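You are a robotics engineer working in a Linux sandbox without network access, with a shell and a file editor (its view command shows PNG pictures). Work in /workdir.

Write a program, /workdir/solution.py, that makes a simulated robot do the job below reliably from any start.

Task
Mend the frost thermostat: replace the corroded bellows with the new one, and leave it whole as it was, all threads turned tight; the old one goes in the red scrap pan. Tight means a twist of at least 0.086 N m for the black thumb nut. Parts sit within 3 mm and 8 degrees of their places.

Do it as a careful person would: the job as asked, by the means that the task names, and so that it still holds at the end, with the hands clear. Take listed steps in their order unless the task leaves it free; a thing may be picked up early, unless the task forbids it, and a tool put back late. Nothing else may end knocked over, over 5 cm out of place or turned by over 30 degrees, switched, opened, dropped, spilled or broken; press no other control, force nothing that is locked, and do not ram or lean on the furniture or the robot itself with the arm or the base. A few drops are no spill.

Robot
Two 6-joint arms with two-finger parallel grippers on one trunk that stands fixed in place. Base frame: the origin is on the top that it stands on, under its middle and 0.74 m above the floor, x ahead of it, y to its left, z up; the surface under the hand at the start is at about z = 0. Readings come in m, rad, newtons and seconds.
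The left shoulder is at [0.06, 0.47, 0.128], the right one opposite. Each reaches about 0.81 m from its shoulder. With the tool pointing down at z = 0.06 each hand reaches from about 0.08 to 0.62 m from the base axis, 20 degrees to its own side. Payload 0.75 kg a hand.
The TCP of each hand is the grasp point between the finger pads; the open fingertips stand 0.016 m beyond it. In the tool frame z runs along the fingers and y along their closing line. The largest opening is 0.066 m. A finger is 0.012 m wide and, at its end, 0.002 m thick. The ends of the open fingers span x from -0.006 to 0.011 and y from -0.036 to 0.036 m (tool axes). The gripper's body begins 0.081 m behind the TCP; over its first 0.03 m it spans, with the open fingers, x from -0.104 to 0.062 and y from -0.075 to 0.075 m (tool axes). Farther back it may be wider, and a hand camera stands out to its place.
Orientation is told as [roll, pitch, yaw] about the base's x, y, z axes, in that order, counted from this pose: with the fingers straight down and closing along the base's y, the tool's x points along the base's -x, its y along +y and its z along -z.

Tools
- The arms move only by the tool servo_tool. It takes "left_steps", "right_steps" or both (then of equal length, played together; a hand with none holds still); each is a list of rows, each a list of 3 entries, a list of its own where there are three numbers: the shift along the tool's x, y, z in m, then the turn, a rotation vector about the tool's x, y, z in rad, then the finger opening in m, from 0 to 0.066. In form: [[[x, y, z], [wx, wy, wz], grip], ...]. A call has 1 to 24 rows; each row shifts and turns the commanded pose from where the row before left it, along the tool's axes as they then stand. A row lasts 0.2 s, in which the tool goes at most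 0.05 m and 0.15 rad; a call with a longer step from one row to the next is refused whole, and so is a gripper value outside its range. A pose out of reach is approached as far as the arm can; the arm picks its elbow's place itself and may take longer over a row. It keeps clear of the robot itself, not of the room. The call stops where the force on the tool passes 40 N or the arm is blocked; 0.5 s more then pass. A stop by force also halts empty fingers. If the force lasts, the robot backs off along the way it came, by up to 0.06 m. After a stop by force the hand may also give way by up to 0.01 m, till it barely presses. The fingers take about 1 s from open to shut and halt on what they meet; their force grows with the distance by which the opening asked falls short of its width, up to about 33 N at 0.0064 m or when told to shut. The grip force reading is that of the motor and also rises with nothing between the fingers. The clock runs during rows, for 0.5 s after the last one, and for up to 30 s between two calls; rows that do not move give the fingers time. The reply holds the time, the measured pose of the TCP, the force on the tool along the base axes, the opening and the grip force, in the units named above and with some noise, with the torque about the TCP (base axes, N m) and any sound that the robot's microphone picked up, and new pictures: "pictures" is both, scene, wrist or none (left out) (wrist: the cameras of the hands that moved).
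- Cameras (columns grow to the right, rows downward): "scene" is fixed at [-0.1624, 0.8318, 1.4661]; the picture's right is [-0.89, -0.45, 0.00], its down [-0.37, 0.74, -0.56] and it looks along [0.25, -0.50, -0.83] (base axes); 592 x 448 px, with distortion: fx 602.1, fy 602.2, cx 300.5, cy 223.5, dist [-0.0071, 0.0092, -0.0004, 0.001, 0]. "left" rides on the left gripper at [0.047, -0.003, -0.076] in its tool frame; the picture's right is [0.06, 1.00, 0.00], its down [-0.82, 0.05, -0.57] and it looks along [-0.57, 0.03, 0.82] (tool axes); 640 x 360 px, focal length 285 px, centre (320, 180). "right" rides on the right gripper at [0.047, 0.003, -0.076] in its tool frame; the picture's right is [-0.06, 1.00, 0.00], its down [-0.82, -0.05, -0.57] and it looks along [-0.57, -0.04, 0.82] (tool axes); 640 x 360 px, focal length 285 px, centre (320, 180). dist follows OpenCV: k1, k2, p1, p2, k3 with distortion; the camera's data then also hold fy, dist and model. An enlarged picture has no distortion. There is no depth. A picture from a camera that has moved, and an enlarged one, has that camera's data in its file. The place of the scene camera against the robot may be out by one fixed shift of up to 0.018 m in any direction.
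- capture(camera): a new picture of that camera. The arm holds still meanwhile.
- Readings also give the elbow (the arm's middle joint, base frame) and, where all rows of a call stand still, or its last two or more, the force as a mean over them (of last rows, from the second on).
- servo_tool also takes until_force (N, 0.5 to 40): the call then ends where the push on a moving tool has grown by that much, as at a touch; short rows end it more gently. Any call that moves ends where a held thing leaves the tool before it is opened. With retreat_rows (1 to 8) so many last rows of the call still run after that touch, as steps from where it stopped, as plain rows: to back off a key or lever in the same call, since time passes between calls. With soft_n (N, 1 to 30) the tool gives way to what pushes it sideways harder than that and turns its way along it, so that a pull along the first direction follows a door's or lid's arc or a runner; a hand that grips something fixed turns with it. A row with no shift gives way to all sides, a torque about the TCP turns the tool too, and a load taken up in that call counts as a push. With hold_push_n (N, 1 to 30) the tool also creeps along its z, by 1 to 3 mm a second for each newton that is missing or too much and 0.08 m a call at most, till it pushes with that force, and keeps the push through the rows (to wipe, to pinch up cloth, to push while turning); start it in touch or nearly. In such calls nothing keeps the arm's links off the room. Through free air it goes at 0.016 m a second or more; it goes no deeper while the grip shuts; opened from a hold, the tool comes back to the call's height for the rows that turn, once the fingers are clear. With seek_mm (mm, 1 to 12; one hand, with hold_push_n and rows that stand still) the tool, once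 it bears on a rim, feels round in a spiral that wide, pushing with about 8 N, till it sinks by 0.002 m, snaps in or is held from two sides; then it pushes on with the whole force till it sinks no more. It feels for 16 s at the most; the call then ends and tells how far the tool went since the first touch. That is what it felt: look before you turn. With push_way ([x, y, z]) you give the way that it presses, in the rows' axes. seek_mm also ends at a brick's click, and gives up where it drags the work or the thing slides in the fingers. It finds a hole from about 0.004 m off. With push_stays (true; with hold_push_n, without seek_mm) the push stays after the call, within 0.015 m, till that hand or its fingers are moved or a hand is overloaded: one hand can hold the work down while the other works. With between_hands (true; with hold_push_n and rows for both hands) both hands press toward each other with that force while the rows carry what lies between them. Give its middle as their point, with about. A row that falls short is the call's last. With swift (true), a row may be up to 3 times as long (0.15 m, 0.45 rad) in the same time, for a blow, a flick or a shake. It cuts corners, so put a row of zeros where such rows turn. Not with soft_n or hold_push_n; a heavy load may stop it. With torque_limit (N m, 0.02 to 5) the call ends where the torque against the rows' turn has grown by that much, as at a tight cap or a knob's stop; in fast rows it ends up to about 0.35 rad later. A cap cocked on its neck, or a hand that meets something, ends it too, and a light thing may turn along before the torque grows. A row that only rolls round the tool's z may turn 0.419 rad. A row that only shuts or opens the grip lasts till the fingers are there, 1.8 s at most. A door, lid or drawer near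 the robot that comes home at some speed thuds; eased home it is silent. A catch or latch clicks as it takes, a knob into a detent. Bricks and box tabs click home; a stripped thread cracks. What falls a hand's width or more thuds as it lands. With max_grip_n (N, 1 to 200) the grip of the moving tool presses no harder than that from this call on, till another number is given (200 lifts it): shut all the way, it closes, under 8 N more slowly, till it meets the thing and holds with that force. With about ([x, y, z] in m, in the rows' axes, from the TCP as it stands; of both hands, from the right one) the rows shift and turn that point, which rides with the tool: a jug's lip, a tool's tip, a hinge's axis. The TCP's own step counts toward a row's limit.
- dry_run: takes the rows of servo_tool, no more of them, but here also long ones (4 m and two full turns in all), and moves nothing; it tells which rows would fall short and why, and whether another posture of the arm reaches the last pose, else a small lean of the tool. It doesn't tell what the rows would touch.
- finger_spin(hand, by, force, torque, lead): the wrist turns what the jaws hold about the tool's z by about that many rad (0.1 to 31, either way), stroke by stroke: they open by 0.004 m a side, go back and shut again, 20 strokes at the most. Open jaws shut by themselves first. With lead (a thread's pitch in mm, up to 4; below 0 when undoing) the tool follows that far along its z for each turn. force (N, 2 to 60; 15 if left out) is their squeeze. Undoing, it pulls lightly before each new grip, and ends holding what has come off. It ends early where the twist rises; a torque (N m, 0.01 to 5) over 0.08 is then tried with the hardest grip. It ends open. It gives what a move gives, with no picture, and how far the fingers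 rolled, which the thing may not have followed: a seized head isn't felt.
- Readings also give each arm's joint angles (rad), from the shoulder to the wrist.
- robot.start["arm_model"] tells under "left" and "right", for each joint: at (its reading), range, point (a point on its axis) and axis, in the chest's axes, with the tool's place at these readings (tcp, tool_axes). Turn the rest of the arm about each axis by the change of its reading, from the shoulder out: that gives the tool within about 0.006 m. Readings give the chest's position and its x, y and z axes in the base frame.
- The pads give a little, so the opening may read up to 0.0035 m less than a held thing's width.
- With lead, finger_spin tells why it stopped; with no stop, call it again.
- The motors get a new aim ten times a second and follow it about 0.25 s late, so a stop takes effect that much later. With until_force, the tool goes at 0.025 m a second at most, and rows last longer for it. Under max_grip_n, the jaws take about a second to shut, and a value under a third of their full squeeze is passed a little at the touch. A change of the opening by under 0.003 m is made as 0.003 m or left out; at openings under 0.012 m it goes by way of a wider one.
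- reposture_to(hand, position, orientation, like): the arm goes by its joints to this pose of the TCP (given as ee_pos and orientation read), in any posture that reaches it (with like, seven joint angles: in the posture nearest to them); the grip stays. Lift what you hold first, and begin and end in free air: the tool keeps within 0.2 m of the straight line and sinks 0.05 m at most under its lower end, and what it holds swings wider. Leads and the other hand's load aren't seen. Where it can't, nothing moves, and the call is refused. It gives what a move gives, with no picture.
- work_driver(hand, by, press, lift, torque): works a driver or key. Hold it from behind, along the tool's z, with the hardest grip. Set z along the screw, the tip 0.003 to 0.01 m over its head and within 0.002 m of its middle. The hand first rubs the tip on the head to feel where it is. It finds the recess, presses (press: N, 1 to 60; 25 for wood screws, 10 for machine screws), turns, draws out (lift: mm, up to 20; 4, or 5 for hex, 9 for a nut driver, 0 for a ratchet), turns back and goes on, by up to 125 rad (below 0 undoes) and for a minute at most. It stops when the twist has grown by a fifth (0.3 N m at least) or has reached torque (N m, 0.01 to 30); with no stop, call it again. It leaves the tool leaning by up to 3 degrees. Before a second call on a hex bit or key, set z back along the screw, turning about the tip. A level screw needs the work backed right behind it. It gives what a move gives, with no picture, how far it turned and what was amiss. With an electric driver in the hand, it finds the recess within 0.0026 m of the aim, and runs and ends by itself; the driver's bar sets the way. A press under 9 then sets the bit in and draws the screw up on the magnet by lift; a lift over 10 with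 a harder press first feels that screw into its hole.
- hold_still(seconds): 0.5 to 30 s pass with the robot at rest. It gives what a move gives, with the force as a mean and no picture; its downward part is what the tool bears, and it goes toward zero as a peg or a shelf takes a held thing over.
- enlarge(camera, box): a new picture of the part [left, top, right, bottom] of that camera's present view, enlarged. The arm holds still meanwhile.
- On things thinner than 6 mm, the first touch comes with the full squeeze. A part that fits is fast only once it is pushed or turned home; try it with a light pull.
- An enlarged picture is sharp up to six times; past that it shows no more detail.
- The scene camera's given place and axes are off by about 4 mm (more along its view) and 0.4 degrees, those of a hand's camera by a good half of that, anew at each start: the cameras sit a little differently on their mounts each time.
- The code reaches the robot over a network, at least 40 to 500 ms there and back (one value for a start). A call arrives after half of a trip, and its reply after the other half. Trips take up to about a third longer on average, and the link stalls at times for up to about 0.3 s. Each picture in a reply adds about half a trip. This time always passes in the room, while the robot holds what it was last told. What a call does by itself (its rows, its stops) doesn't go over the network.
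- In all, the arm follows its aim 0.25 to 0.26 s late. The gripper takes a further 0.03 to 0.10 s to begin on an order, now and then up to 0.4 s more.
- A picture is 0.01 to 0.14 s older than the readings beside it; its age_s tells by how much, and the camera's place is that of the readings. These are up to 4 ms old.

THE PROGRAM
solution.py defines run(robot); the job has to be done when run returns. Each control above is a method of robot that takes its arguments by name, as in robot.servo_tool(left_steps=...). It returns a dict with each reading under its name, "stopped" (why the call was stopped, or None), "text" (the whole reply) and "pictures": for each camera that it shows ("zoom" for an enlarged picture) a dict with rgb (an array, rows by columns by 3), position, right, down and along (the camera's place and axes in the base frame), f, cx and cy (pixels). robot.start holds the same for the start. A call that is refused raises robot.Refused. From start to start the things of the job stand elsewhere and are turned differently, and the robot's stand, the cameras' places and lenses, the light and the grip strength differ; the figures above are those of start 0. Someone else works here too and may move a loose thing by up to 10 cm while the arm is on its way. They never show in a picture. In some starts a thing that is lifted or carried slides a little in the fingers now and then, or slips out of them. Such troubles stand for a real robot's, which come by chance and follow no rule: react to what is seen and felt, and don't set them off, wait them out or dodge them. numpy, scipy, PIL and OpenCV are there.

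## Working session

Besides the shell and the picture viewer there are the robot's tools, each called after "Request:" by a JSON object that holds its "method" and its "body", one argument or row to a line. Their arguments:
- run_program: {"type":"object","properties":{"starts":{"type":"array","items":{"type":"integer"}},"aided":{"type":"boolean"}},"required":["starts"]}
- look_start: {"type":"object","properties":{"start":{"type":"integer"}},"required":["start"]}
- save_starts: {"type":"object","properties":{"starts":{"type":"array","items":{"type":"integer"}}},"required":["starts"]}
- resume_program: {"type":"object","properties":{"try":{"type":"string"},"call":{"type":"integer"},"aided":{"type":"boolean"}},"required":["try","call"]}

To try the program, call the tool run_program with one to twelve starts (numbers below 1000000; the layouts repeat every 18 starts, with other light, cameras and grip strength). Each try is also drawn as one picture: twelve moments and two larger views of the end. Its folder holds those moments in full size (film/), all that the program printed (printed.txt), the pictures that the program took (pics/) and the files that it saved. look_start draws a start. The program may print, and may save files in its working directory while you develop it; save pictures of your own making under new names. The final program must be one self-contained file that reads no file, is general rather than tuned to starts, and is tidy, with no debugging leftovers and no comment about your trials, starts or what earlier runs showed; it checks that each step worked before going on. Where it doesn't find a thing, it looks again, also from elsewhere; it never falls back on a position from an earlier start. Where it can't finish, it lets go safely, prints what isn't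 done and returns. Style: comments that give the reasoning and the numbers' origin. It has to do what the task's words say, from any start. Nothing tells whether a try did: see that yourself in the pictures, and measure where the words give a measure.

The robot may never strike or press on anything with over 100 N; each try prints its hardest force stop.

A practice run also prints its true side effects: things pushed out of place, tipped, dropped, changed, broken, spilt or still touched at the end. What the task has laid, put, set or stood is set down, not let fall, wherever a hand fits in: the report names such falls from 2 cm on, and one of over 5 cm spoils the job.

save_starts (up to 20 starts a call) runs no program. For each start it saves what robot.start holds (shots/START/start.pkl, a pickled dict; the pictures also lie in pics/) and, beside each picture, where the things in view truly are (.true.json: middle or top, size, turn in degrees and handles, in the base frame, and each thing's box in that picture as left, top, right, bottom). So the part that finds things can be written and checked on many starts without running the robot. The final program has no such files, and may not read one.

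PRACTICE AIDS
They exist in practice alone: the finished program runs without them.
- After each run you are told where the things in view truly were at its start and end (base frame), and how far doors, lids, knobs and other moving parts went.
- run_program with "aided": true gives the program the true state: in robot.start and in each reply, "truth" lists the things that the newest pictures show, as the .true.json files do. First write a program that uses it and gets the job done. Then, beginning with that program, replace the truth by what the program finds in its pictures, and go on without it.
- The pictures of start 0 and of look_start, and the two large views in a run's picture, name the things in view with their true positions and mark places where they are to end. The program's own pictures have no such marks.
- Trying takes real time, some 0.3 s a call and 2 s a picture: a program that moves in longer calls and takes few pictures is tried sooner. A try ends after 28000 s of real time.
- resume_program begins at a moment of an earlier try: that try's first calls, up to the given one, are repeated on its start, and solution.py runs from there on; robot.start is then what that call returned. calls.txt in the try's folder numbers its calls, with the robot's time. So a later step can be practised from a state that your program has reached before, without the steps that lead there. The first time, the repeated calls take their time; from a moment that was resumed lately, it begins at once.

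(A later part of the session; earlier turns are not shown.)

```bash
cd /workdir && cat src/30_world.py src/45_dial.py
```

```text
# ---------------------------------------------------------------- what is where

def spread(sideways, up, tilt, turn):
    """Standard deviations (mm, mm, degrees, degrees) as a covariance of the six errors of a pose."""
    return np.diag(np.array([sideways * MM, sideways * MM, up * MM, tilt * DEG, tilt * DEG, turn * DEG]) ** 2)


def level(T, doubt):
    """Takes a doubt from level axes to the axes of pose T."""
    A = block_diag(T[:3, :3].T, T[:3, :3].T)
    return A @ doubt @ A.T


STANDING, FITTED, RIGID = spread(0, 0.3, 0.15, 0), spread(0.3, 0.3, 0.4, 0.5), spread(0, 0, 0, 0)
# Between flat pads a thing can slide two ways and pivot one way; tool axes, about the pads' middle.
PLAY, PADS = np.diag(np.array([0.5 * MM, 0.12 * MM, 0.5 * MM, 0.25 * DEG, 0.7 * DEG, 0.3 * DEG]) ** 2), shift(2, 0, 11)
# What the models' own faults leave, however many edges are seen. The rims of trays and cards are easily mixed up.
SHARP, ROUGH = spread(0.12, 0.12, 0.15, 0.15), spread(7, 7, 3, 3)

# The hand, in mm along the tool's axes, measured in pictures. A finger widens and thickens from its tip.
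TIP, TIP_X = 17, (-2.2, 8.1)
HAND = np.array([(x, y, -86, 16) for x in (-8, 10) for y in np.linspace(-62, 62, 7)]            # rail
                + [(30, 0, -88, 16), (48, 0, -88, 17)]                                          # camera
                + [(x, y, -124, 30) for x in (-88, -55) for y in (-8, 8)]                       # bracket
                + [(0, 0, z, 38) for z in (-125, -165, -205)]) * MM


def finger(side, opening):
    """Points on the skin of one finger."""
    return np.array([(x, side * (opening / 2 / MM + y), TIP - 72 * part)
                     for part in (0, 0.08, 0.18, 0.3, 0.45, 0.62, 0.8, 1.0, 1.2)
                     for x in np.linspace(TIP_X[0] - 20 * min(part, 1), TIP_X[1] + 25 * min(part, 1), 3)
                     for y in (0, 2 + 20 * part)]) * MM


def spheres(arm, q, opening):
    """The arm at angles q as rows of x, y, z and radius."""
    T, joints, _ = arm.kin.chain(q + arm.offset)
    skin = np.vstack([finger(side, opening) for side in (-1, 1)])
    links = np.vstack([np.linspace(joints[1], joints[2], 6), np.linspace(joints[2], joints[4], 7)[1:]])
    return np.vstack([np.c_[apply(T, skin), np.zeros(len(skin))], np.c_[apply(T, HAND[:, :3]), HAND[:, 3]],
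                      np.c_[links, [0.06] + [0.045] * 4 + [0.06] + [0.045] * 6]])


def apart(balls, others):
    """The least gap between two arms' spheres, less a margin; the fingers are better known than the rest."""
    radii = balls[:, 3:] + others[:, 3]
    return (cdist(balls[:, :3], others[:, :3]) - radii - np.where(radii > 0, 12, 5) * MM).min()


Fit = namedtuple("Fit", "twist errors learnt detail share")
Guess = namedtuple("Guess", "bonus T doubt picture share", defaults=(0.0,))


class Thing:
    """Something that stands on the table or rides on its parent, which is another thing or an arm."""

    def __init__(self, name, solids=(), grips=(), margin=0.0, clear=0, is_round=False, look_alike=360, home=None, topples=()):
        self.name, self.solids, self.margin, self.is_round = name, solids, margin * MM, is_round
        self.grips, self.grip = grips, grips[0] if grips else None
        self.parent, self.local, self.loose = None, None, True
        self.clear, self.look_alike, self.home = clear, look_alike, home
        if solids:
            self.skin = np.vstack([solid.outline(np.array([0, 0, 9.0]), 8 * MM)[:, :3] for solid in solids])
            self.size, self.extent = np.ptp(self.skin[:, :2], axis=0).max(), np.linalg.norm(self.skin, axis=1).max()
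            self.rests = [np.eye(4)] + [self.resting(rot(np.array(turn) * DEG)) for turn in topples]

    def resting(self, R):
        """Its pose when it is turned by R and rests on the origin."""
        skin = self.skin @ R.T
        return pose(R, -np.r_[(skin.min(0) + skin.max(0))[:2] / 2, skin[:, 2].min()])

    @property
    def T(self):
        return self.local if self.parent is None else self.parent.T @ self.local

    @property
    def root(self):
        """The thing or arm that carries it all."""
        return self if self.parent is None else getattr(self.parent, "root", self.parent)

    def correct(self, error):
        if self.local is not None:
            self.local = twisted(self.local, error)


class World:
    """Keeps the poses of arms, cameras and things in one Kalman filter.

    The hands' readings are some degrees off, so what counts is a thing's pose against the hand, and
    each picture corrects both.
    """

    def __init__(self, robot, things):
        start = robot.start
        self.robot, self.all_things = robot, things
        self.landmark = things[0]        # the parts have their homes on it, and its many edges help any picture that shows it
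        self.arms = [Arm(robot, name, start, start["arm_model"][name]) for name in ("left", "right")]
        self.scene = Thing("scene")
        for arm, other in zip(self.arms, self.arms[::-1]):
            arm.other, arm.camera = other, Thing(arm.name)
        self.nodes = self.arms + [arm.camera for arm in self.arms] + [self.scene] + things
        self.P = np.zeros((6 * len(self.nodes),) * 2)
        # The doubts of cameras and joints follow what the robot's description says of their errors.
        self.put(self.scene, None, Picture(start["pictures"]["scene"]).told, spread(10, 10, 0.4, 0.4))
        for arm in self.arms:
            self.put(arm.camera, arm, inv(arm.T) @ Picture(start["pictures"][arm.name]).told, spread(2, 3.5, 0.25, 0.25))
            self.loosen(arm, np.diag(np.array([0.6, 0.6, 0.6, 1.8, 1.8, 1.8]) * DEG) ** 2)

    @property
    def things(self):
        return [thing for thing in self.all_things if thing.root in self.arms or thing.root.local is not None]

    def family(self, thing):
        return [thing] + [member for child in self.all_things if child.parent is thing for member in self.family(child)]

    def slot(self, node):
        return slice(6 * self.nodes.index(node), 6 * self.nodes.index(node) + 6)

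    def loosen(self, node, doubt):
        self.P[self.slot(node), self.slot(node)] += doubt

    def put(self, thing, parent, local, doubt):
        thing.parent, thing.local = parent, local
        self.P[self.slot(thing)] = self.P[:, self.slot(thing)] = 0
        self.loosen(thing, doubt)

    def slope(self, node):
        """How the errors of all poses and joints add up to a twist of this node along its own axes."""
        slope = np.zeros((6, len(self.P)))
        if node in self.arms:
            T, J = node.kin.jacobian(node.q + node.offset)
            slope[:, self.slot(node)] = block_diag(T[:3, :3].T, T[:3, :3].T) @ J
            return slope
        slope[:, self.slot(node)] = np.eye(6)
        return slope if node.parent is None else slope + adjoint(inv(node.local)) @ self.slope(node.parent)

    def picture(self, camera, zoom_on=None):
        """A new picture with the arms masked out; enlarged on the given points, if any."""
        C, arm = inv(camera.T), camera.parent
        if zoom_on is None:
            picture = Picture(self.robot.capture(camera=camera.name)["pictures"][camera.name])
        else:
            whole = Picture(self.robot.start["pictures"][camera.name])
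            at = whole.pixels(apply(C, zoom_on))
            half = whole.size / 2 * np.clip(((np.ptp(at, axis=0) + 40) / whole.size).max(), 0.3, 0.99)
            middle = np.clip((at.min(0) + at.max(0)) / 2, half, whole.size - half)
            window = [int(edge) for edge in np.r_[middle - half, middle + half]]
            picture = Picture(self.robot.enlarge(camera=camera.name, box=window)["pictures"]["zoom"])
        picture.camera = camera
        for other in self.arms:
            hulls = [apply(other.T, finger(side, other.width)[:, None] + CUBE * [2.5, 1.5, 2] * MM).reshape(-1, 3) for side in (-1, 1)]
            if other is not arm:
                hulls += [ball[:3] + CUBE * (0.8 * ball[3] + 5 * MM) for ball in spheres(other, other.q, other.width) if ball[3]]
            for hull in hulls:
                if apply(C, hull)[:, 2].min() > 0:
                    picture.hide(apply(C, hull))
        if arm:
            # The gears give with posture and load, so the joints' offsets wander as the arm moves.
            turned = np.abs(arm.q - arm.seen_at)
            wander = 0.02 + 0.06 * min(norm(turned[:5]), 1) + 0.08 * np.minimum(10 * turned, 1) * [0.3, 0.3, 0.3, 1, 1, 1.5]
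            self.loosen(arm, np.diag(wander * DEG) ** 2)
            arm.seen_at = arm.q
        return picture

    def fit(self, picture, group, unseen=0.3):
        """Fit a group of things to the picture, and work out what that would tell of all poses."""
        C, others = picture.camera.T, [thing for thing in self.things if thing not in group]
        G = np.vstack([self.slope(thing) - adjoint(inv(thing.T) @ C) @ self.slope(picture.camera) for thing in group])
        # Distance is judged by size, and sizes are known to some thousandths.
        depth = np.concatenate([np.r_[0.004 * (inv(thing.T) @ C)[:3, 3], 0, 0, 0] for thing in group])
        gain = self.P @ G.T
        doubt = G @ gain + np.outer(depth, depth) + block_diag(*[ROUGH if thing.margin else SHARP for thing in group])
        shapes = [(lit(thing.solids, thing.T), inv(C) @ thing.T) for thing in group + others]
        twist, information, detail, share = track(picture, shapes, len(group), doubt, unseen)
        learnt = gain @ np.linalg.solve(np.eye(len(doubt)) + information @ doubt, information) @ gain.T
        return Fit(twist, gain @ np.linalg.solve(doubt, twist), learnt, detail, share)

    def observe(self, picture, group, need=0.6, unseen=0.3):
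        """Learn from the picture if it agrees well enough with a group of things. Tells if it does."""
        for again in (True, False):
            fit = self.fit(picture, group, unseen)
            self.share = fit.share  # DEV
            if fit.share < need:
                return False
            for node in self.nodes:
                node.correct(fit.errors[self.slot(node)])
            # A large correction is only roughly linear: fit once more from there.
            if not again or norm(fit.twist[:3]) < 4 * MM and norm(fit.twist[3:6]) < 2 * DEG:
                self.P -= (fit.learnt + fit.learnt.T) / 2
                return True

    def ground(self, thing):
        """The shapes on which a part may come to lie."""
        return [(other.solids, other.T) for other in self.things if thing.grips and other is not thing and other.root not in self.arms]

    def candidates(self, thing, pictures, centre, radius, rest=np.eye(4), allowed=lambda places: True):
        """The spots where the colours of these pictures together would have a thing lie in this resting pose, as (fit, spot)."""
        family = self.family(thing)
        shapes = [(lit(member.solids, rest), rest @ self.within(thing, member)) for member in family]
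        size = np.ptp(np.vstack([apply(T, member.skin) for member, (_, T) in zip(family, shapes)])[:, :2], axis=0).max()
        turns = 24 if not thing.is_round else 1 if abs(rest[2, 2]) > 0.99 else 12
        return vote([(picture, picture.camera.T) for picture in pictures], shapes, size, centre, radius, self.ground(thing), turns, allowed)

    def within(self, thing, member):
        return np.eye(4) if member is thing else self.within(thing, member.parent) @ member.local

    def guesses(self, thing, picture, centre, radius, fallen, last):
        """Poses that a thing may have in a picture, with a bonus for the likely ones."""
        for twin in self.things:
            if twin.solids is thing.solids and twin is not thing:
                picture.hide(apply(inv(picture.camera.T) @ twin.T, 1.2 * twin.skin))
        if fallen:
            yield Guess(0.1, last, level(last, STANDING + spread(4, 0, 0, 4)), picture)
        if fallen and thing.home is not None:
            yield Guess(0.1, raised(self.landmark.T @ thing.home, 2), spread(2, 4, 3, 3), picture)
        for rest in thing.rests if fallen else thing.rests[:1]:
            lying = abs(rest[2, 2]) < 0.99
            slack = (0.05 + 0.07 * lying * thing.is_round) * thing.size / MM
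            for order, (fit, spot) in enumerate(self.candidates(thing, [picture], centre, radius, rest)):
                doubt = level(rest, STANDING + spread(slack, min(0.4 * spot[2, 3] / MM, 3), 0, 4 + 5 * lying))
                # Colours tell little of which way round a thing stands; its edges do.
                for turn in range(0, 360, 30 if lying and thing.is_round else thing.look_alike) if fit > 0.4 - 0.1 * fallen else ():
                    T = spot @ flat(0, 0, turn * DEG) @ rest
                    # Where they do not either, it is likeliest to have turned least.
                    yield Guess(0.2 * fit + (0.01 * np.cos(yaw_of(inv(last) @ T)) if fallen else 0), T, doubt, picture)
                if fallen and fit > 0.3 and order < 2:
                    for T in self.leaning(thing, spot, rest):
                        yield Guess(0.2 * fit - 0.08 - 2 * T[2, 3], T, level(T, spread(0.1 * thing.size / MM, 3, 9, 9)), picture)

    def leaning(self, thing, spot, rest):
        """Tilted poses near a spot in which a part would rest against something."""
        ground = self.ground(thing)
        for bearing in np.arange(8) * np.pi / 4 if ground else ():
            for tilt in (17, 40):
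                T = spot @ thing.resting(rot(tilt * DEG * rot([0, 0, bearing])[:, 0]) @ rest[:3, :3])
                skin = apply(T, thing.skin)
                # Where the colours put it is rough, so it may lie on the table as well as on what is under that place.
                for height in {0.0, round(float((surface(ground, skin[:, :2])[0].clip(0) - skin[:, 2]).max() + spot[2, 3]), 2)}:
                    lift = shift(z=(height - spot[2, 3]) / MM)
                    if -8 * MM < min(solid.distance(apply(inv(S) @ lift, skin)).min() for solids, S in ground for solid in solids) < 6 * MM:
                        yield lift @ T

    def rank(self, thing, guesses, detail):
        """Fit a thing from each guess, and keep the best few unlike results. The faint edges count with the weight `detail`."""
        fits, best, marks = [], [], thing.size * np.vstack([np.zeros(3), np.eye(3)[2 * thing.is_round:]])
        for guess in guesses:
            self.put(thing, None, guess.T, guess.doubt)
            fit = self.fit(guess.picture, self.family(thing))
            fits.append((fit.share + detail * fit.detail + guess.bonus,
                         guess._replace(T=twisted(guess.T, fit.errors[self.slot(thing)]), share=fit.share)))
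        for _, guess in sorted(fits, key=lambda fit: -fit[0]):
            if len(best) < 8 and all(np.abs(apply(guess.T, marks) - apply(other.T, marks)).max() > 0.15 * thing.size for other in best):
                best.append(guess)
        print("     rank", thing.name, " | ".join("%.2f %.2f b%.2f t%.0f %s" % (s, g.share, g.bonus, tilt_of(g.T) / DEG, F(g.T[:3, 3] / MM, 0)) for s, g in sorted(fits, key=lambda entry: -entry[0]) if any(g is b for b in best[:3])), len(fits)) if best and best[0].share > 0.5 else 0  # DEV
        return best

    def locate(self, thing, pictures, centre, radius, fallen=False, enlarge=False):
        """Search the pictures for a thing within radius of centre. An enlarged picture can bear out a weak find."""
        before, last = (thing.parent, thing.local, STANDING), thing.T
        guesses = self.rank(thing, [guess for picture in pictures for guess in self.guesses(thing, picture, centre, radius, fallen, last)], 0.1)
        guesses = self.rank(thing, guesses, 0.1)
        if enlarge and guesses and guesses[0].share > 0.47:
            close = self.picture(guesses[0].picture.camera, apply(guesses[0].T, thing.skin))
            rivals = [guess for guess in guesses if guess.share > 0.4 and norm((guess.T - guesses[0].T)[:3, 3]) < thing.size]
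            guesses = self.rank(thing, [guess._replace(picture=close) for guess in rivals], 0.6)
        if guesses and guesses[0].share > (0.68 if enlarge else 0.72):
            # The picture is to tell where the thing is, and not where the camera is.
            _, T, doubt, picture, _ = guesses[0]
            self.put(thing, None, T, doubt + level(T, spread(2 if enlarge else 25, 0, 0, 2 if enlarge else 4)))
            if self.observe(picture, self.family(thing)):
                return True
        self.put(thing, *before)
        return False


# ---------------------------------------------------------------- the knob's setting

class Dial:
    """The figures on the knob's skirt, unrolled to a row for each radius and a column for each degree.

    The knob fits on any way round and turns a little in each grip; the figures tell how far it has turned.
    """

    SKIRT = np.array([[(radius * np.cos(turn), radius * np.sin(turn), 2.2) for turn in np.arange(360) * DEG]
                      for radius in np.linspace(16.5, 21, 10)]) * MM

    def __init__(self):
        self.total, self.weight = np.zeros((2, *self.SKIRT.shape[:2]))
        self.reach = 29      # degrees; under half the figures' spacing, as long as the knob has not been lost

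    def unroll(self, picture, knob, things):
        """How much lighter than its surroundings each point of the skirt is, and how many pixels a mm shows there."""
        C = inv(picture.camera.T)
        seen = apply(C @ knob.T, self.SKIRT)
        at = picture.pixels(seen)
        depth = cast([(thing.solids, C @ thing.T) for thing in things], picture.rays(at.reshape(-1, 2)))[0].reshape(at.shape[:2])
        visible = minimum_filter(picture.shows(at) & (depth > seen[..., 2] - 1 * MM) & (seen[..., 2] > 0), (3, 9), mode=("nearest", "wrap"))
        light = cv2.remap(picture.tone[..., 0], np.float32(at), None, cv2.INTER_LINEAR)
        return white_tophat(light, (1, 29), mode="wrap"), visible * picture.f * MM / np.linalg.norm(seen, axis=-1)

    def learn(self, *view):
        marks, sharpness = self.unroll(*view)
        self.total, self.weight = self.total + marks * sharpness ** 3, self.weight + sharpness ** 3

    def read(self, *view):
        """By what angle the knob is turned from how it was thought to be; 0 if the picture does not tell."""
        marks, sharpness = self.unroll(*view)
        known, turns, fits = self.total / (self.weight + 1e-9), np.arange(-self.reach, self.reach), []
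        for turn in turns:
            both = (sharpness > 1) & (np.roll(self.weight, turn, 1) > 0)
            a, b = marks[both], np.roll(known, turn, 1)[both]
            # Few points can agree by chance, and a small turn is likelier than a large one.
            fits.append(np.corrcoef(a, b)[0, 1] * len(a) / (len(a) + 100) - 0.06 * min(abs(turn) / 40, 1) if len(a) > 300 else 0)
        print("   dial", turns[np.argmax(fits)], "%.2f" % max(fits), "%.2f" % max(f for f, t in zip(fits, turns) if abs(wrap(t - turns[np.argmax(fits)], 360)) > 15), int((sharpness > 1).sum()))  # DEV
        return turns[np.argmax(fits)] * DEG if max(fits) > 0.45 else 0.0
```

```bash
cd /workdir && cat src/40_plan.py
```

```text
# ---------------------------------------------------------------- where a hand can go

def hand_turn(azimuth, tilt):
    """The camera looks towards azimuth; a positive tilt points the fingers that way too."""
    return rot([0, 0, azimuth]) @ rot([0, -tilt, 0]) @ FINGERS_DOWN


class Grip:
    """How a part is taken by two sides: the fingertips end `low` mm above its origin and come from `rise` mm higher.

    A part that has toppled is taken from wherever the hand can come, with the pads `middle` mm above its origin.
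    """

    def __init__(self, width, low, rise, force, azimuths=range(0, 360, 15), tilts=(0, 12, 24, 36, -12), places=(0,), pad=2.5, middle=None):
        self.width, self.rise, self.force, self.poses, self.steep = width * MM, rise, force, [], []
        self.opening, self.give, self.centre = min((width + 15) * MM, OPEN), 0.0, 0.0
        for azimuth in azimuths:
            for tilt in tilts:
                for x in places:
                    R = hand_turn(azimuth * DEG, tilt * DEG)
                    place = [x, 0, 0] - R @ [pad, 0, 11]
                    place[2] = low - min(R[2] @ [corner, 0, TIP] for corner in TIP_X)
                    # An upright hand in the middle of the part holds it best.
                    self.poses.append(((tilt / 30) ** 2 + ((x - places[0]) / 15) ** 2, pose(R, place * MM)))
            for tilt in (*range(52, 181, 13), *range(-52, -180, -13)) if middle else ():
                R = hand_turn(azimuth * DEG, tilt * DEG)
                self.steep.append((3 + abs(tilt) / 8, pose(R, ([0, 0, middle] - R @ [3, 0, TIP - 1 - width / 5]) * MM)))

    def by_faces(self, centre, turns=range(0, 360, 15)):
        """Turn it into a grip for a part that lies on its side: across its thickness, whose middle is `centre` mm above its origin."""
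        self.centre = centre * MM
        self.poses = [(cost, flat(0, 0, turn * DEG, self.centre) @ pose(rot([np.pi / 2, 0, 0])) @ G) for turn in turns for cost, G in self.poses]
        return self

    @cached_property
    def narrow(self):
        """The same for a part that lies close to something: barely open, also off its middle or higher up, and with less margin."""
        grip = copy(self)
        grip.opening, grip.give = self.width + 6 * MM, 4 * MM
        grip.poses, grip.steep = ([(cost + abs(x) / 4 + back / 4, G @ shift(x, 0, -back)) for cost, G in poses for x in (0, 3, -3) for back in backs]
                                  for poses, backs in ((self.poses, (0, self.width / MM / 6)), (self.steep, (0,))))
        return grip


class Planner(World):
    def __init__(self, robot, things):
        super().__init__(robot, things)
        for arm in self.arms:
            # An idle hand waits beside its own foot, higher than anything on the table. From there it can look all round.
            x, y, _ = arm.kin.points[1]
            arm.lookouts = [arm.reach(pose(hand_turn(-np.sign(y) * azimuth * DEG, tilt * DEG), (x + 0.14, y - np.sign(y) * 0.13, 0.33)))
                            for azimuth, tilt in ((75, 15), (80, 36), (30, 30), (80, -5), (125, 25))]
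            arm.rest = arm.lookouts[0]
            arm.resting = spheres(arm, arm.rest, OPEN)
        self.under_hands = [arm.T[:2, 3] for arm in self.arms]

    def gaps(self, arm, angles, opening, loaded=False, planning=False):
        """The arm's least gap at any of these angles: to the table, to the other arm and to each thing, less their margins.

        A plan may count on the other arm going to rest first, unless that holds something.
        """
        balls = [spheres(arm, q, opening) for q in angles]
        for thing in self.things:
            if loaded and thing.root is arm:
                skin = apply(inv(arm.T) @ thing.T, thing.skin)
                balls += [np.c_[apply(arm.kin.forward(q + arm.offset), skin), np.zeros(len(skin))] for q in angles]
        balls = np.vstack(balls)
        centres, radii = balls[:, :3], balls[:, 3]
        other = arm.other.resting if planning and arm.other.opening > 0 else spheres(arm.other, arm.other.q, arm.other.width)
        gaps = [(centres[:, 2] - radii).min(), apart(balls, other)]
        for thing in self.things:
            local = apply(inv(thing.T), centres)
            near = (np.linalg.norm(local, axis=1) - radii < thing.extent + 0.04) & (thing.root is not arm)
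            gaps.append(min((solid.distance(local[near]) - radii[near]).min(initial=1) for solid in thing.solids) - thing.margin
                        if near.any() else 1)
        return np.array(gaps)

    def strain(self, arm, T, opening, rise, give=0.0):
        """How awkward it is to come down on pose T from `rise` mm above: about 0 to 3, or inf if it cannot be done."""
        angles = [arm.reach(raised(T, rise)) if T[2, 2] < -0.65 else None]
        angles += [None if angles[0] is None else arm.reach(T)]
        if angles[1] is None or abs(angles[0][5] - angles[1][5]) > 1:
            return np.inf
        gaps = self.gaps(arm, angles + [np.mean(angles, 0)], opening, planning=True)
        if (gaps + np.minimum([0, 0] + [thing.margin for thing in self.things], give)).min() < 0:
            return np.inf
        stretch, q = norm(arm.kin.to_wrist(raised(T, rise))), angles[1]
        return (0.7 * (np.maximum(1 - gaps / (15 * MM), 0) ** 2).sum() + (max(stretch - 0.5, 0) / 0.1) ** 3
                + np.log1p((T[2, 1] / 0.15) ** 2) + 0.3 * q[3] ** 2 + (q[5] / 3) ** 4 + 0.03 * q[5] ** 2 + 2 * max(0.9 - q[4], 0))

    def holds(self, thing, grip, arms=None):
        """The workable ways to take a thing where it is, best first, as (cost, arm, hand pose on the thing)."""
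        poses = grip.poses + (grip.steep if tilt_of(thing.T) > 20 * DEG else [])
        ways = [(cost + self.strain(arm, thing.T @ G, grip.opening, grip.rise, grip.give), arm, G)
                for arm in arms or self.arms for cost, G in poses]
        return sorted((way for way in ways if way[0] < np.inf), key=lambda way: way[0])

    def two_holds(self, lower, upper, grip, pull, spare):
        """The best way to hold the lower thing with one hand and then bring the other down on the upper: cost, arm and both poses.

        The hands are to pull the lower thing up against the upper with `pull` newtons. For that the soft joints must
        aim centimetres beyond, and the robot takes no aims at which its hands would meet: these should keep `spare` apart.
        """
        def stages(arm, T, width, force):
            q = arm.reach(T)
            return [spheres(arm, q, width)] + [spheres(arm, arm.loaded(q, [0, 0, part * force]), width) for part in (0.3, 0.65, 1)]

        best = (np.inf, None, None, None)
        for arm in self.arms:
            seconds = [(cost, G, np.vstack([spheres(second, second.reach(raised(upper.T @ G, mm)), grip.opening) for mm in (0, grip.rise)]),
                        stages(second, upper.T @ G, grip.width, -pull)) for cost, second, G in self.holds(upper, grip, [arm.other])]
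            for first_cost, _, H in self.holds(lower, lower.grip, [arm]):
                first = stages(arm, lower.T @ H, lower.grip.width, pull)
                for cost, G, coming, second in seconds:
                    room = apart(coming, first[0]) if first_cost + cost < best[0] else 0
                    if room > 0:
                        lack = max(spare - min(map(apart, first, second)), 0)
                        cost += first_cost + 3 * max(1 - room / (12 * MM), 0) ** 2 + (lack / (10 * MM)) ** 2
                        best = min(best, (cost, arm, H, G), key=lambda way: way[0])
        return best

    def roll_range(self, arm, T, opening):
        """The longest clear stretch of the last joint's turn (clockwise) with the hand upright at T, as its two ends."""
        q = arm.reach(T)
        best, run = [], []
        for roll in np.linspace(*(arm.kin.limits[5] + [0.25, -0.25]), 35) if q is not None else ():
            clear = self.gaps(arm, [np.r_[q[:5], arm.kin.roll_sign * roll]], opening, planning=True).min() >= 0
            run = run + [roll] if clear else []
            best = max(best, run, key=len)
        return (best[0], best[-1]) if best else (0.0, 0.0)

    def best_goal(self, arm, grip, G, goals):
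        """The cost and the pose of the best of these goals for a thing that is held by G."""
        return min(((self.strain(arm, goal @ G, grip.opening, grip.rise), goal) for goal in goals), key=lambda way: way[0])

    def room_at(self, thing, T):
        """The gap that a thing would leave to the others if it stood on the table at T."""
        points = apply(T, thing.skin[::1 + len(thing.skin) // 60] * [1, 1, 0] + [0, 0, 5 * MM])
        return min((solid.distance(apply(inv(other.T), points)).min() - other.margin for other in self.things
                    if other.root not in self.arms and other not in self.family(thing)
                    and norm(other.T[:2, 3] - T[:2, 3]) < other.extent + thing.size + 0.05 for solid in other.solids), default=1)

    def free_spots(self, thing, near, room):
        """Places on the bare table for a thing, nearest first, with room for fingers round it."""
        # It is certain that there is table only under the hands at the start, under what stands on it, and between these.
        feet = [apply(other.T, other.skin)[:, :2] for other in self.things if other.parent is None]
        hull = cv2.convexHull(np.float32(np.vstack(feet + self.under_hands + [arm.kin.points[1, :2] + 0.07 * CUBE[:, :2] for arm in self.arms])))
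        line = np.arange(-0.36, 0.361, 0.015)
        spots = np.stack(np.meshgrid(line, line), -1).reshape(-1, 2)
        for spot in spots[np.argsort(np.hypot(*spots.T))] + near:
            if (cv2.pointPolygonTest(hull, tuple(spot), True) > 0.25 * thing.size
                    and all(norm(spot - arm.kin.points[1, :2]) > 0.14 + thing.size / 2 for arm in self.arms)):
                for turn in (0,) if thing.is_round else (0, 45, -45, 90, -90):
                    T = flat(*spot, yaw_of(thing.T) + turn * DEG)
                    if self.room_at(thing, T) > room:
                        yield T

    def route(self, arm, goal):
        """Angles that lead up, across and down to the goal angles, as low as is clear: what slips then falls least."""
        def at_level(q, level):
            T = arm.kin.forward(q + arm.offset)
            T[2, 3] = max(T[2, 3], level)
            way = arm.kin.to_wrist(T)
            T[:2, 3] -= way[:2] * max(0, 1 - np.sqrt(max(STRETCH ** 2 - way[2] ** 2, 0)) / norm(way[:2]))
            return arm.angles_for(T, q)

        def gaps(*stations):
            angles = [q for a, b in zip(stations, stations[1:])
                      for q in np.linspace(a, b, 2 + int((np.abs(b - a) * [30, 30, 25, 12, 12, 7]).max()))]
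            return self.gaps(arm, angles, max(arm.width, arm.opening), True)

        # Margins already cover the tall things; over the rest keep room for the sag of the arm.
        tight = np.minimum(np.minimum(gaps(arm.q, arm.q), gaps(goal, goal)), 0) - 1 * MM
        roomy = np.where([0, 1] + [thing.margin > 5 * MM for thing in self.things], tight, 13 * MM)

        def over(start, end, detour):
            for level in (0, 0.05, 0.07, 0.09, 0.11, 0.135, 0.16, 0.2, 0.25, 0.32):
                a, b = at_level(start, level), at_level(end, level)
                if (gaps(arm.q, start, a) >= tight).all() and (gaps(b, end, goal) >= tight).all():
                    middles = [[], [np.r_[a[:5], b[5]]], [np.r_[b[:5], a[5]]]]
                    if detour:
                        middles = [[np.r_[(part * arm.rest + (1 - part) * q)[:5], roll] for q in (a, b)]
                                   for part in (0.25, 0.6, 1.0) for roll in ((a[5] + b[5]) / 2, a[5], b[5])]
                    yield from ([start, a, *middle, b, end] for middle in middles if (gaps(a, *middle, b) >= roomy).all())

        def sidesteps(q):
            """Where something hangs over the hand, it has to go sideways first; its own side is the likeliest."""
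            T = arm.kin.forward(q + arm.offset)
            home = -arm.kin.to_wrist(T) * [1, 1, 0]
            return [arm.angles_for(pose(None, rot([0, 0, turn * DEG]) @ home * 0.07 / norm(home) + [0, 0, 8 * MM]) @ T, q)
                    for turn in (0, 50, -50, 100, -100)]

        ends = [(arm.q, goal)] + [pair for a, b in zip(sidesteps(arm.q), sidesteps(goal)) for pair in ((a, goal), (arm.q, b), (a, b))]
        for start, end in ends:
            for detour in (False, True):
                for stations in over(start, end, detour):
                    return [q for q, before in zip(stations, [arm.q] + stations) if min(norm(q - before), norm(q - goal)) > 0.02] + [goal]
        raise Trouble("there is no clear way for the %s arm" % arm.name)

    def viewpoints(self, arm, point, distance):
        """Angles from which the hand's camera has the point well in view, beyond the fingers; best first."""
        views = []
        for tilt in (0, 20, 40):
            for azimuth in range(0, 360, 30):
                R = hand_turn(azimuth * DEG, tilt * DEG)
                T = pose(R, point - R @ (arm.camera.local[:3, 3] + distance * rot([0, -16 * DEG, 0])[:, 2]))
                views.append((self.strain(arm, T, OPEN, 1) + tilt / 30, T))
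        return [(cost, T) for cost, T in sorted(views, key=lambda view: view[0]) if cost < np.inf]
```

```bash
cd /workdir && cat src/50_skills.py
```

```text
# ---------------------------------------------------------------- looking, taking and putting

LEAN = 40 * DEG          # a hand that leans further than this when it puts something down comes too near the table


class Worker(Planner):
    def __init__(self, robot, things):
        super().__init__(robot, things)
        self.lost, self.tries = [], 0

    def load(self, arm):
        return next((thing for thing in self.all_things if thing.parent is arm), None)

    def stand(self, thing, doubt, height=0.0):
        """Take a thing to stand upright under where it was last known."""
        self.put(thing, None, flat(*thing.T[:2, 3], yaw_of(thing.T), height), STANDING + doubt)

    def miss(self, thing):
        """Note that a thing has to be searched for. Returns the trouble to raise."""
        self.lost += [thing] * (thing not in self.lost)
        return Trouble("the %s is not where it was" % thing.name)

    def check_hold(self, arm):
        thing = self.load(arm)
        if thing and arm.width < arm.hold.width - 4 * MM:
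            self.stand(thing, spread(20, 0, 0, 20))
            raise self.miss(thing)

    def travel(self, arm, angles, opening=None):
        if angles is None:
            raise Trouble("the %s arm cannot reach that far" % arm.name)
        arm.opening = arm.opening if opening is None else opening
        for _ in range(3):
            stopped = arm.stride(*self.route(arm, angles), speed=0.12 if self.load(arm) else 0.2, dwell=2)
            self.check_hold(arm)
            if not stopped:
                if np.abs(arm.q - angles).max() < 3 * DEG:
                    return
                arm.resync()
        raise Trouble("the %s arm is held up on its way" % arm.name)

    def retire(self, arm):
        if arm.opening > 0 and np.abs(arm.q - arm.rest).max() > 4 * DEG:
            self.travel(arm, arm.rest)

    def rise(self, arm, mm, speed=0.03):
        start = arm.T
        arm.stride(*[arm.angles_for(raised(start, part)) for part in np.linspace(0, mm, 2 + int(abs(mm) / 25))[1:]], speed=speed, dwell=2)
        self.check_hold(arm)

    # ---- looking

    def play_of(self, thing):
        A = adjoint(inv(thing.local) @ PADS)
        return A @ PLAY @ A.T

    def look(self, arm, thing):
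        """Look at a thing with all that it is part of, and at what the hand holds."""
        picture, root, load = self.picture(arm.camera), thing.root, self.load(arm)
        for other in self.things:
            if other.parent is None and other.loose:
                self.loosen(other, level(other.T, spread(0.3, 0, 0, 0.3)))
        if load:
            self.loosen(load, 0.2 * self.play_of(load))
            self.confirm(picture, load, 40 * self.play_of(load), 0.5)
        if root is not self.landmark:
            self.observe(picture, self.family(self.landmark), 0.65)
        if root is not arm and not self.confirm(picture, root, level(root.T, spread(6, 0, 0, 5))):
            raise self.miss(root)
        return picture

    def confirm(self, picture, thing, slack, need=0.6):
        """Does the picture fit with the thing being where it was thought to be, or within slack of that?"""
        if self.observe(picture, self.family(thing), unseen=0.8):
            return True
        self.loosen(thing, slack)
        return self.observe(picture, self.family(thing), need, unseen=0.8)

    def bring_camera(self, point, distance):
        """Move the empty hand that can do so best to where it sees a point. Returns that arm, if there is one."""
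        views = [(cost, arm, T) for arm in self.arms if arm.opening > 0 for cost, T in self.viewpoints(arm, point, distance)[:2]]
        for _, arm, T in sorted(views, key=lambda view: view[0]):
            with suppress(Trouble):
                self.retire(arm.other)
                self.travel(arm, arm.reach(T), OPEN)
                return arm
        return None

    def search(self, thing, centre, radii, fallen=False):
        """Look for a thing from where the cameras are and then from other places, in ever wider circles."""
        def cameras(radius):
            yield min((arm.camera for arm in self.arms), key=lambda camera: norm(camera.T[:2, 3] - centre))
            for ring in (0, 0.6 * radius):
                for bearing in np.arange(0, 2 * np.pi, np.pi / 3) if ring else (0,):
                    arm = self.bring_camera(np.r_[centre + ring * np.array([np.cos(bearing), np.sin(bearing)]), 0], 0.26)
                    if arm:
                        yield arm.camera
                yield self.scene
        return any(self.locate(thing, [self.picture(camera)], centre, radius, fallen, enlarge=True)
                   for radius in radii for camera in cameras(radius))

    def find_again(self, thing):
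        """What was moved by someone else lies within 10 cm; what has fallen may have rolled further."""
        return self.search(thing, thing.T[:2, 3], (0.14, 0.3), fallen=True)

    def review(self):
        """See whether each loose thing is still where it was."""
        for thing in self.things:
            arm = thing.parent is None and thing.loose and thing.margin < 5 * MM and self.bring_camera(thing.T[:3, 3], 0.24)
            if arm and not self.confirm(self.picture(arm.camera), thing, level(thing.T, spread(6, 0, 0, 5))):
                self.miss(thing)

    # ---- taking

    def hover(self, arm, thing, G, grip):
        """Bring the open hand over the place where it will hold a thing."""
        self.retire(arm.other)
        for _ in range(4):
            self.travel(arm, arm.reach(raised(thing.T @ G, grip.rise)), grip.opening)
            self.look(arm, thing)
            off = gap(arm.T, raised(thing.T @ G, grip.rise))
            print("   hover", off[:3] / MM, off[3:] / DEG, arm.ease / DEG)  # DEV
            if norm(off[:3]) < 6 * MM and norm(off[3:]) < 3 * DEG:
                return

    def reach_round(self, arm, thing, G, grip):
        self.hover(arm, thing, G, grip)
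        arm.settle(raised(thing.T @ G, grip.rise), 1.2, 2)
        arm.stride(*[arm.angles_for(raised(thing.T @ G, mm)) for mm in (grip.rise / 2, 2)], speed=0.04)
        arm.settle(thing.T @ G, 0.8, 3, free=False)

    def shut_on(self, arm, thing, grip):
        arm.hold = grip
        arm.grip(0, max_grip_n=grip.force)
        self.loosen(thing.root, spread(0.7, 0, 0, 1))
        print("   shut", thing.name, "%.4f" % arm.width)  # DEV
        if abs(arm.width - grip.width) > 3 * MM:
            trouble = self.miss(thing.root)
            raise self.miss(thing) if thing.is_round and arm.width < 8 * MM else trouble     # a small part may have fallen off

    def leave(self, arm):
        """Stop pressing, open the hand, and draw it up and off unless the other one is in the way."""
        arm.push([0, 0, -2])
        arm.opening = arm.hold.opening
        if arm.hold.centre:      # a finger may lie under the part, and would tip it over again
            arm.stride(arm.angles_for(arm.T @ shift(z=-20)), speed=0.03)
        if self.gaps(arm, [arm.angles_for(raised(arm.T, arm.hold.rise))], arm.opening)[1] > -8 * MM:
            self.rise(arm, arm.hold.rise, 0.06)
        else:
            arm.push([0, 0, 0])

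    def take(self, arm, thing):
        """From now on the thing rides with the hand; the fingers have centred it and set it square between them."""
        held = inv(arm.T) @ thing.T
        closing = held[1, :3]
        square = closing * [1, 1, 0] / norm(closing[:2]) if thing.is_round and not arm.hold.centre else np.round(closing)
        held[:3, :3], held[1, 3] = held[:3, :3] @ rot(np.cross(square, closing)), -square[2] * arm.hold.centre
        self.put(thing, arm, held, RIGID)
        self.lost = [other for other in self.lost if other is not thing]
        self.loosen(thing, 2 * self.play_of(thing))

    def choose_hold(self, thing, grip, goals=()):
        """The arm and the hand's pose that suit a thing best where it is, and one of the goals too if that can be."""
        ways = self.holds(thing, grip)
        best = (np.inf, *ways[0][1:]) if ways else (np.inf, None, None)
        for cost, arm, G in ways if goals else ():
            if cost < best[0] - 0.3:
                best = min(best, (cost + self.best_goal(arm, grip, G, goals)[0], arm, G), key=lambda way: way[0])
        return best[1:]

    def grasp(self, thing, goals=()):
        for grip in () if thing in self.lost else thing.grips + [grip.narrow for grip in thing.grips]:
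            arm, G = self.choose_hold(thing, grip, goals)
            if arm:
                self.reach_round(arm, thing, G, grip)
                self.shut_on(arm, thing, grip)
                return arm
        self.miss(thing)
        raise Hidden("no hand can get at the %s" % thing.name)

    def pick(self, thing, goals=()):
        arm = self.grasp(thing, goals)
        height = thing.clear if thing.T[2, 3] > 8 * MM else 15
        self.take(arm, thing)
        self.rise(arm, height)

    def fetch(self, thing, goals):
        """Get a thing into a hand that can take it to one of the goals. Returns that arm and that goal."""
        for _ in range(4):
            if thing.parent not in self.arms:
                self.pick(thing, goals)
            arm = thing.parent
            cost, goal = self.best_goal(arm, arm.hold, inv(thing.local), goals)
            if cost < np.inf:
                return arm, goal
            self.park(arm, goal[:2, 3])      # for the other hand, or for another hold
        raise Trouble("no hand can take the %s to its place" % thing.name)

    # ---- putting down

    def set_down(self, arm, goal, floor=0.0):
        """Stand the held thing on the table or in a tray. The hand aims a little too low; the soft joints give."""
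        thing = self.load(arm)
        self.travel(arm, arm.reach(raised(goal @ inv(thing.local), 18)))
        self.look(arm, thing)
        arm.stride(*[arm.angles_for(raised(goal @ inv(thing.local), mm)) for mm in (6, -5)], speed=0.025, free=False)
        self.check_hold(arm)
        print("     lower ->", (inv(goal) @ thing.T)[:3, 3] / MM, rotvec((inv(goal) @ thing.T)[:3, :3]) / DEG, "F", arm.force)  # DEV
        if (thing.T - goal)[2, 3] > 6 * MM and self.tries < 2:
            self.rise(arm, 15)
            raise Trouble("something is in the way of the %s" % thing.name)
        self.stand(thing, spread(2, 1, 0, 2), floor)
        self.leave(arm)
        if tilt_of(goal) < 5 * DEG:
            self.look(arm, thing)
        elif not self.find_again(thing):
            raise self.miss(thing)

    def turns(self, thing, goal, step=30):
        return [goal @ flat(0, 0, turn * DEG) for turn in range(0, 360, step if thing.is_round else 360)]

    def parking(self, arm, thing, near):
        """A free spot close by where this hand can put the thing down.

        What was picked up lying is put down as upright as the hand allows, and then rights itself or is taken anew.
        """
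        G = inv(thing.local)
        pointing = -G[:3, 2]
        axis, tilt = np.cross(pointing, [0, 0, 1]), np.arccos(np.clip(pointing[2], -1, 1))
        rest = thing.resting(rot(axis / norm(axis) * (tilt - LEAN))) if tilt > LEAN + 9 * DEG else np.eye(4)
        tips = apply(rest @ G, np.vstack([finger(side, arm.hold.opening) for side in (-1, 1)]))
        rest = raised(rest, max(1 - tips[:, 2].min() / MM, 0))
        for room in (30 * MM, 12 * MM):
            best = (np.inf, None)
            for spot in self.free_spots(thing, near, room):
                distance = norm(spot[:2, 3] - near) / 0.04
                if distance > best[0] - 0.3 - 3 * bool(arm.hold.centre):
                    break
                if norm(arm.kin.to_wrist(raised(spot @ rest @ G, arm.hold.rise))) < STRETCH + 0.15 * thing.is_round * np.sin(min(tilt, LEAN)):
                    cost, goal = self.best_goal(arm, arm.hold, G, [T @ rest for T in self.turns(thing, spot, 90)])
                    best = min(best, (cost + distance, goal), key=lambda way: way[0])
            if best[0] < np.inf:
                return best[1]
        raise Trouble("there is no room to put down the %s" % thing.name)

    def park(self, arm, near):
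        self.set_down(arm, self.parking(arm, self.load(arm), near))

    # ---- when something goes wrong

    def attempt(self, step):
        """Do a step. Each one goes on from whatever state it finds, so after trouble it is simply begun again."""
        troubles = []
        while len(troubles) < 8 and sum(isinstance(trouble, Hidden) for trouble in troubles) < 2:
            self.tries = len(troubles)
            try:
                if troubles:
                    self.recover()
                return step()
            except (Trouble, self.robot.Refused, ValueError) as trouble:
                print("   TROUBLE", trouble if isinstance(trouble, Trouble) else traceback.format_exc())  # DEV
                troubles.append(trouble if isinstance(trouble, Trouble) else Trouble(trouble))
        raise troubles[-1]

    def let_go(self):
        """Find out what the hands still hold, and open those that carry nothing."""
        reply = self.robot.hold_still(seconds=1.5)      # for fingers to shut and for what fell to come to rest
        for arm in self.arms:
            arm.read(reply)
            with suppress(Trouble):
                self.check_hold(arm)
        for arm in sorted(self.arms, key=lambda arm: -arm.T[2, 3]):
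            if arm.opening == 0 and not self.load(arm):
                self.leave(arm)
                if arm.other.opening == 0 and not self.load(arm.other):
                    self.retire(arm)

    def recover(self):
        self.let_go()
        if self.tries > 1 and not self.lost:
            self.review()
        self.lost = [thing for thing in self.lost if not self.find_again(thing)]

    def stand_down(self):
        """Put down whatever is held and take the hands out of the way."""
        if any(arm.opening == 0 for arm in self.arms):
            self.let_go()
        for arm in self.arms:
            if self.load(arm):
                self.park(arm, arm.T[:2, 3])
        for arm in sorted(self.arms, key=lambda arm: -arm.T[2, 3]):
            self.retire(arm)
```

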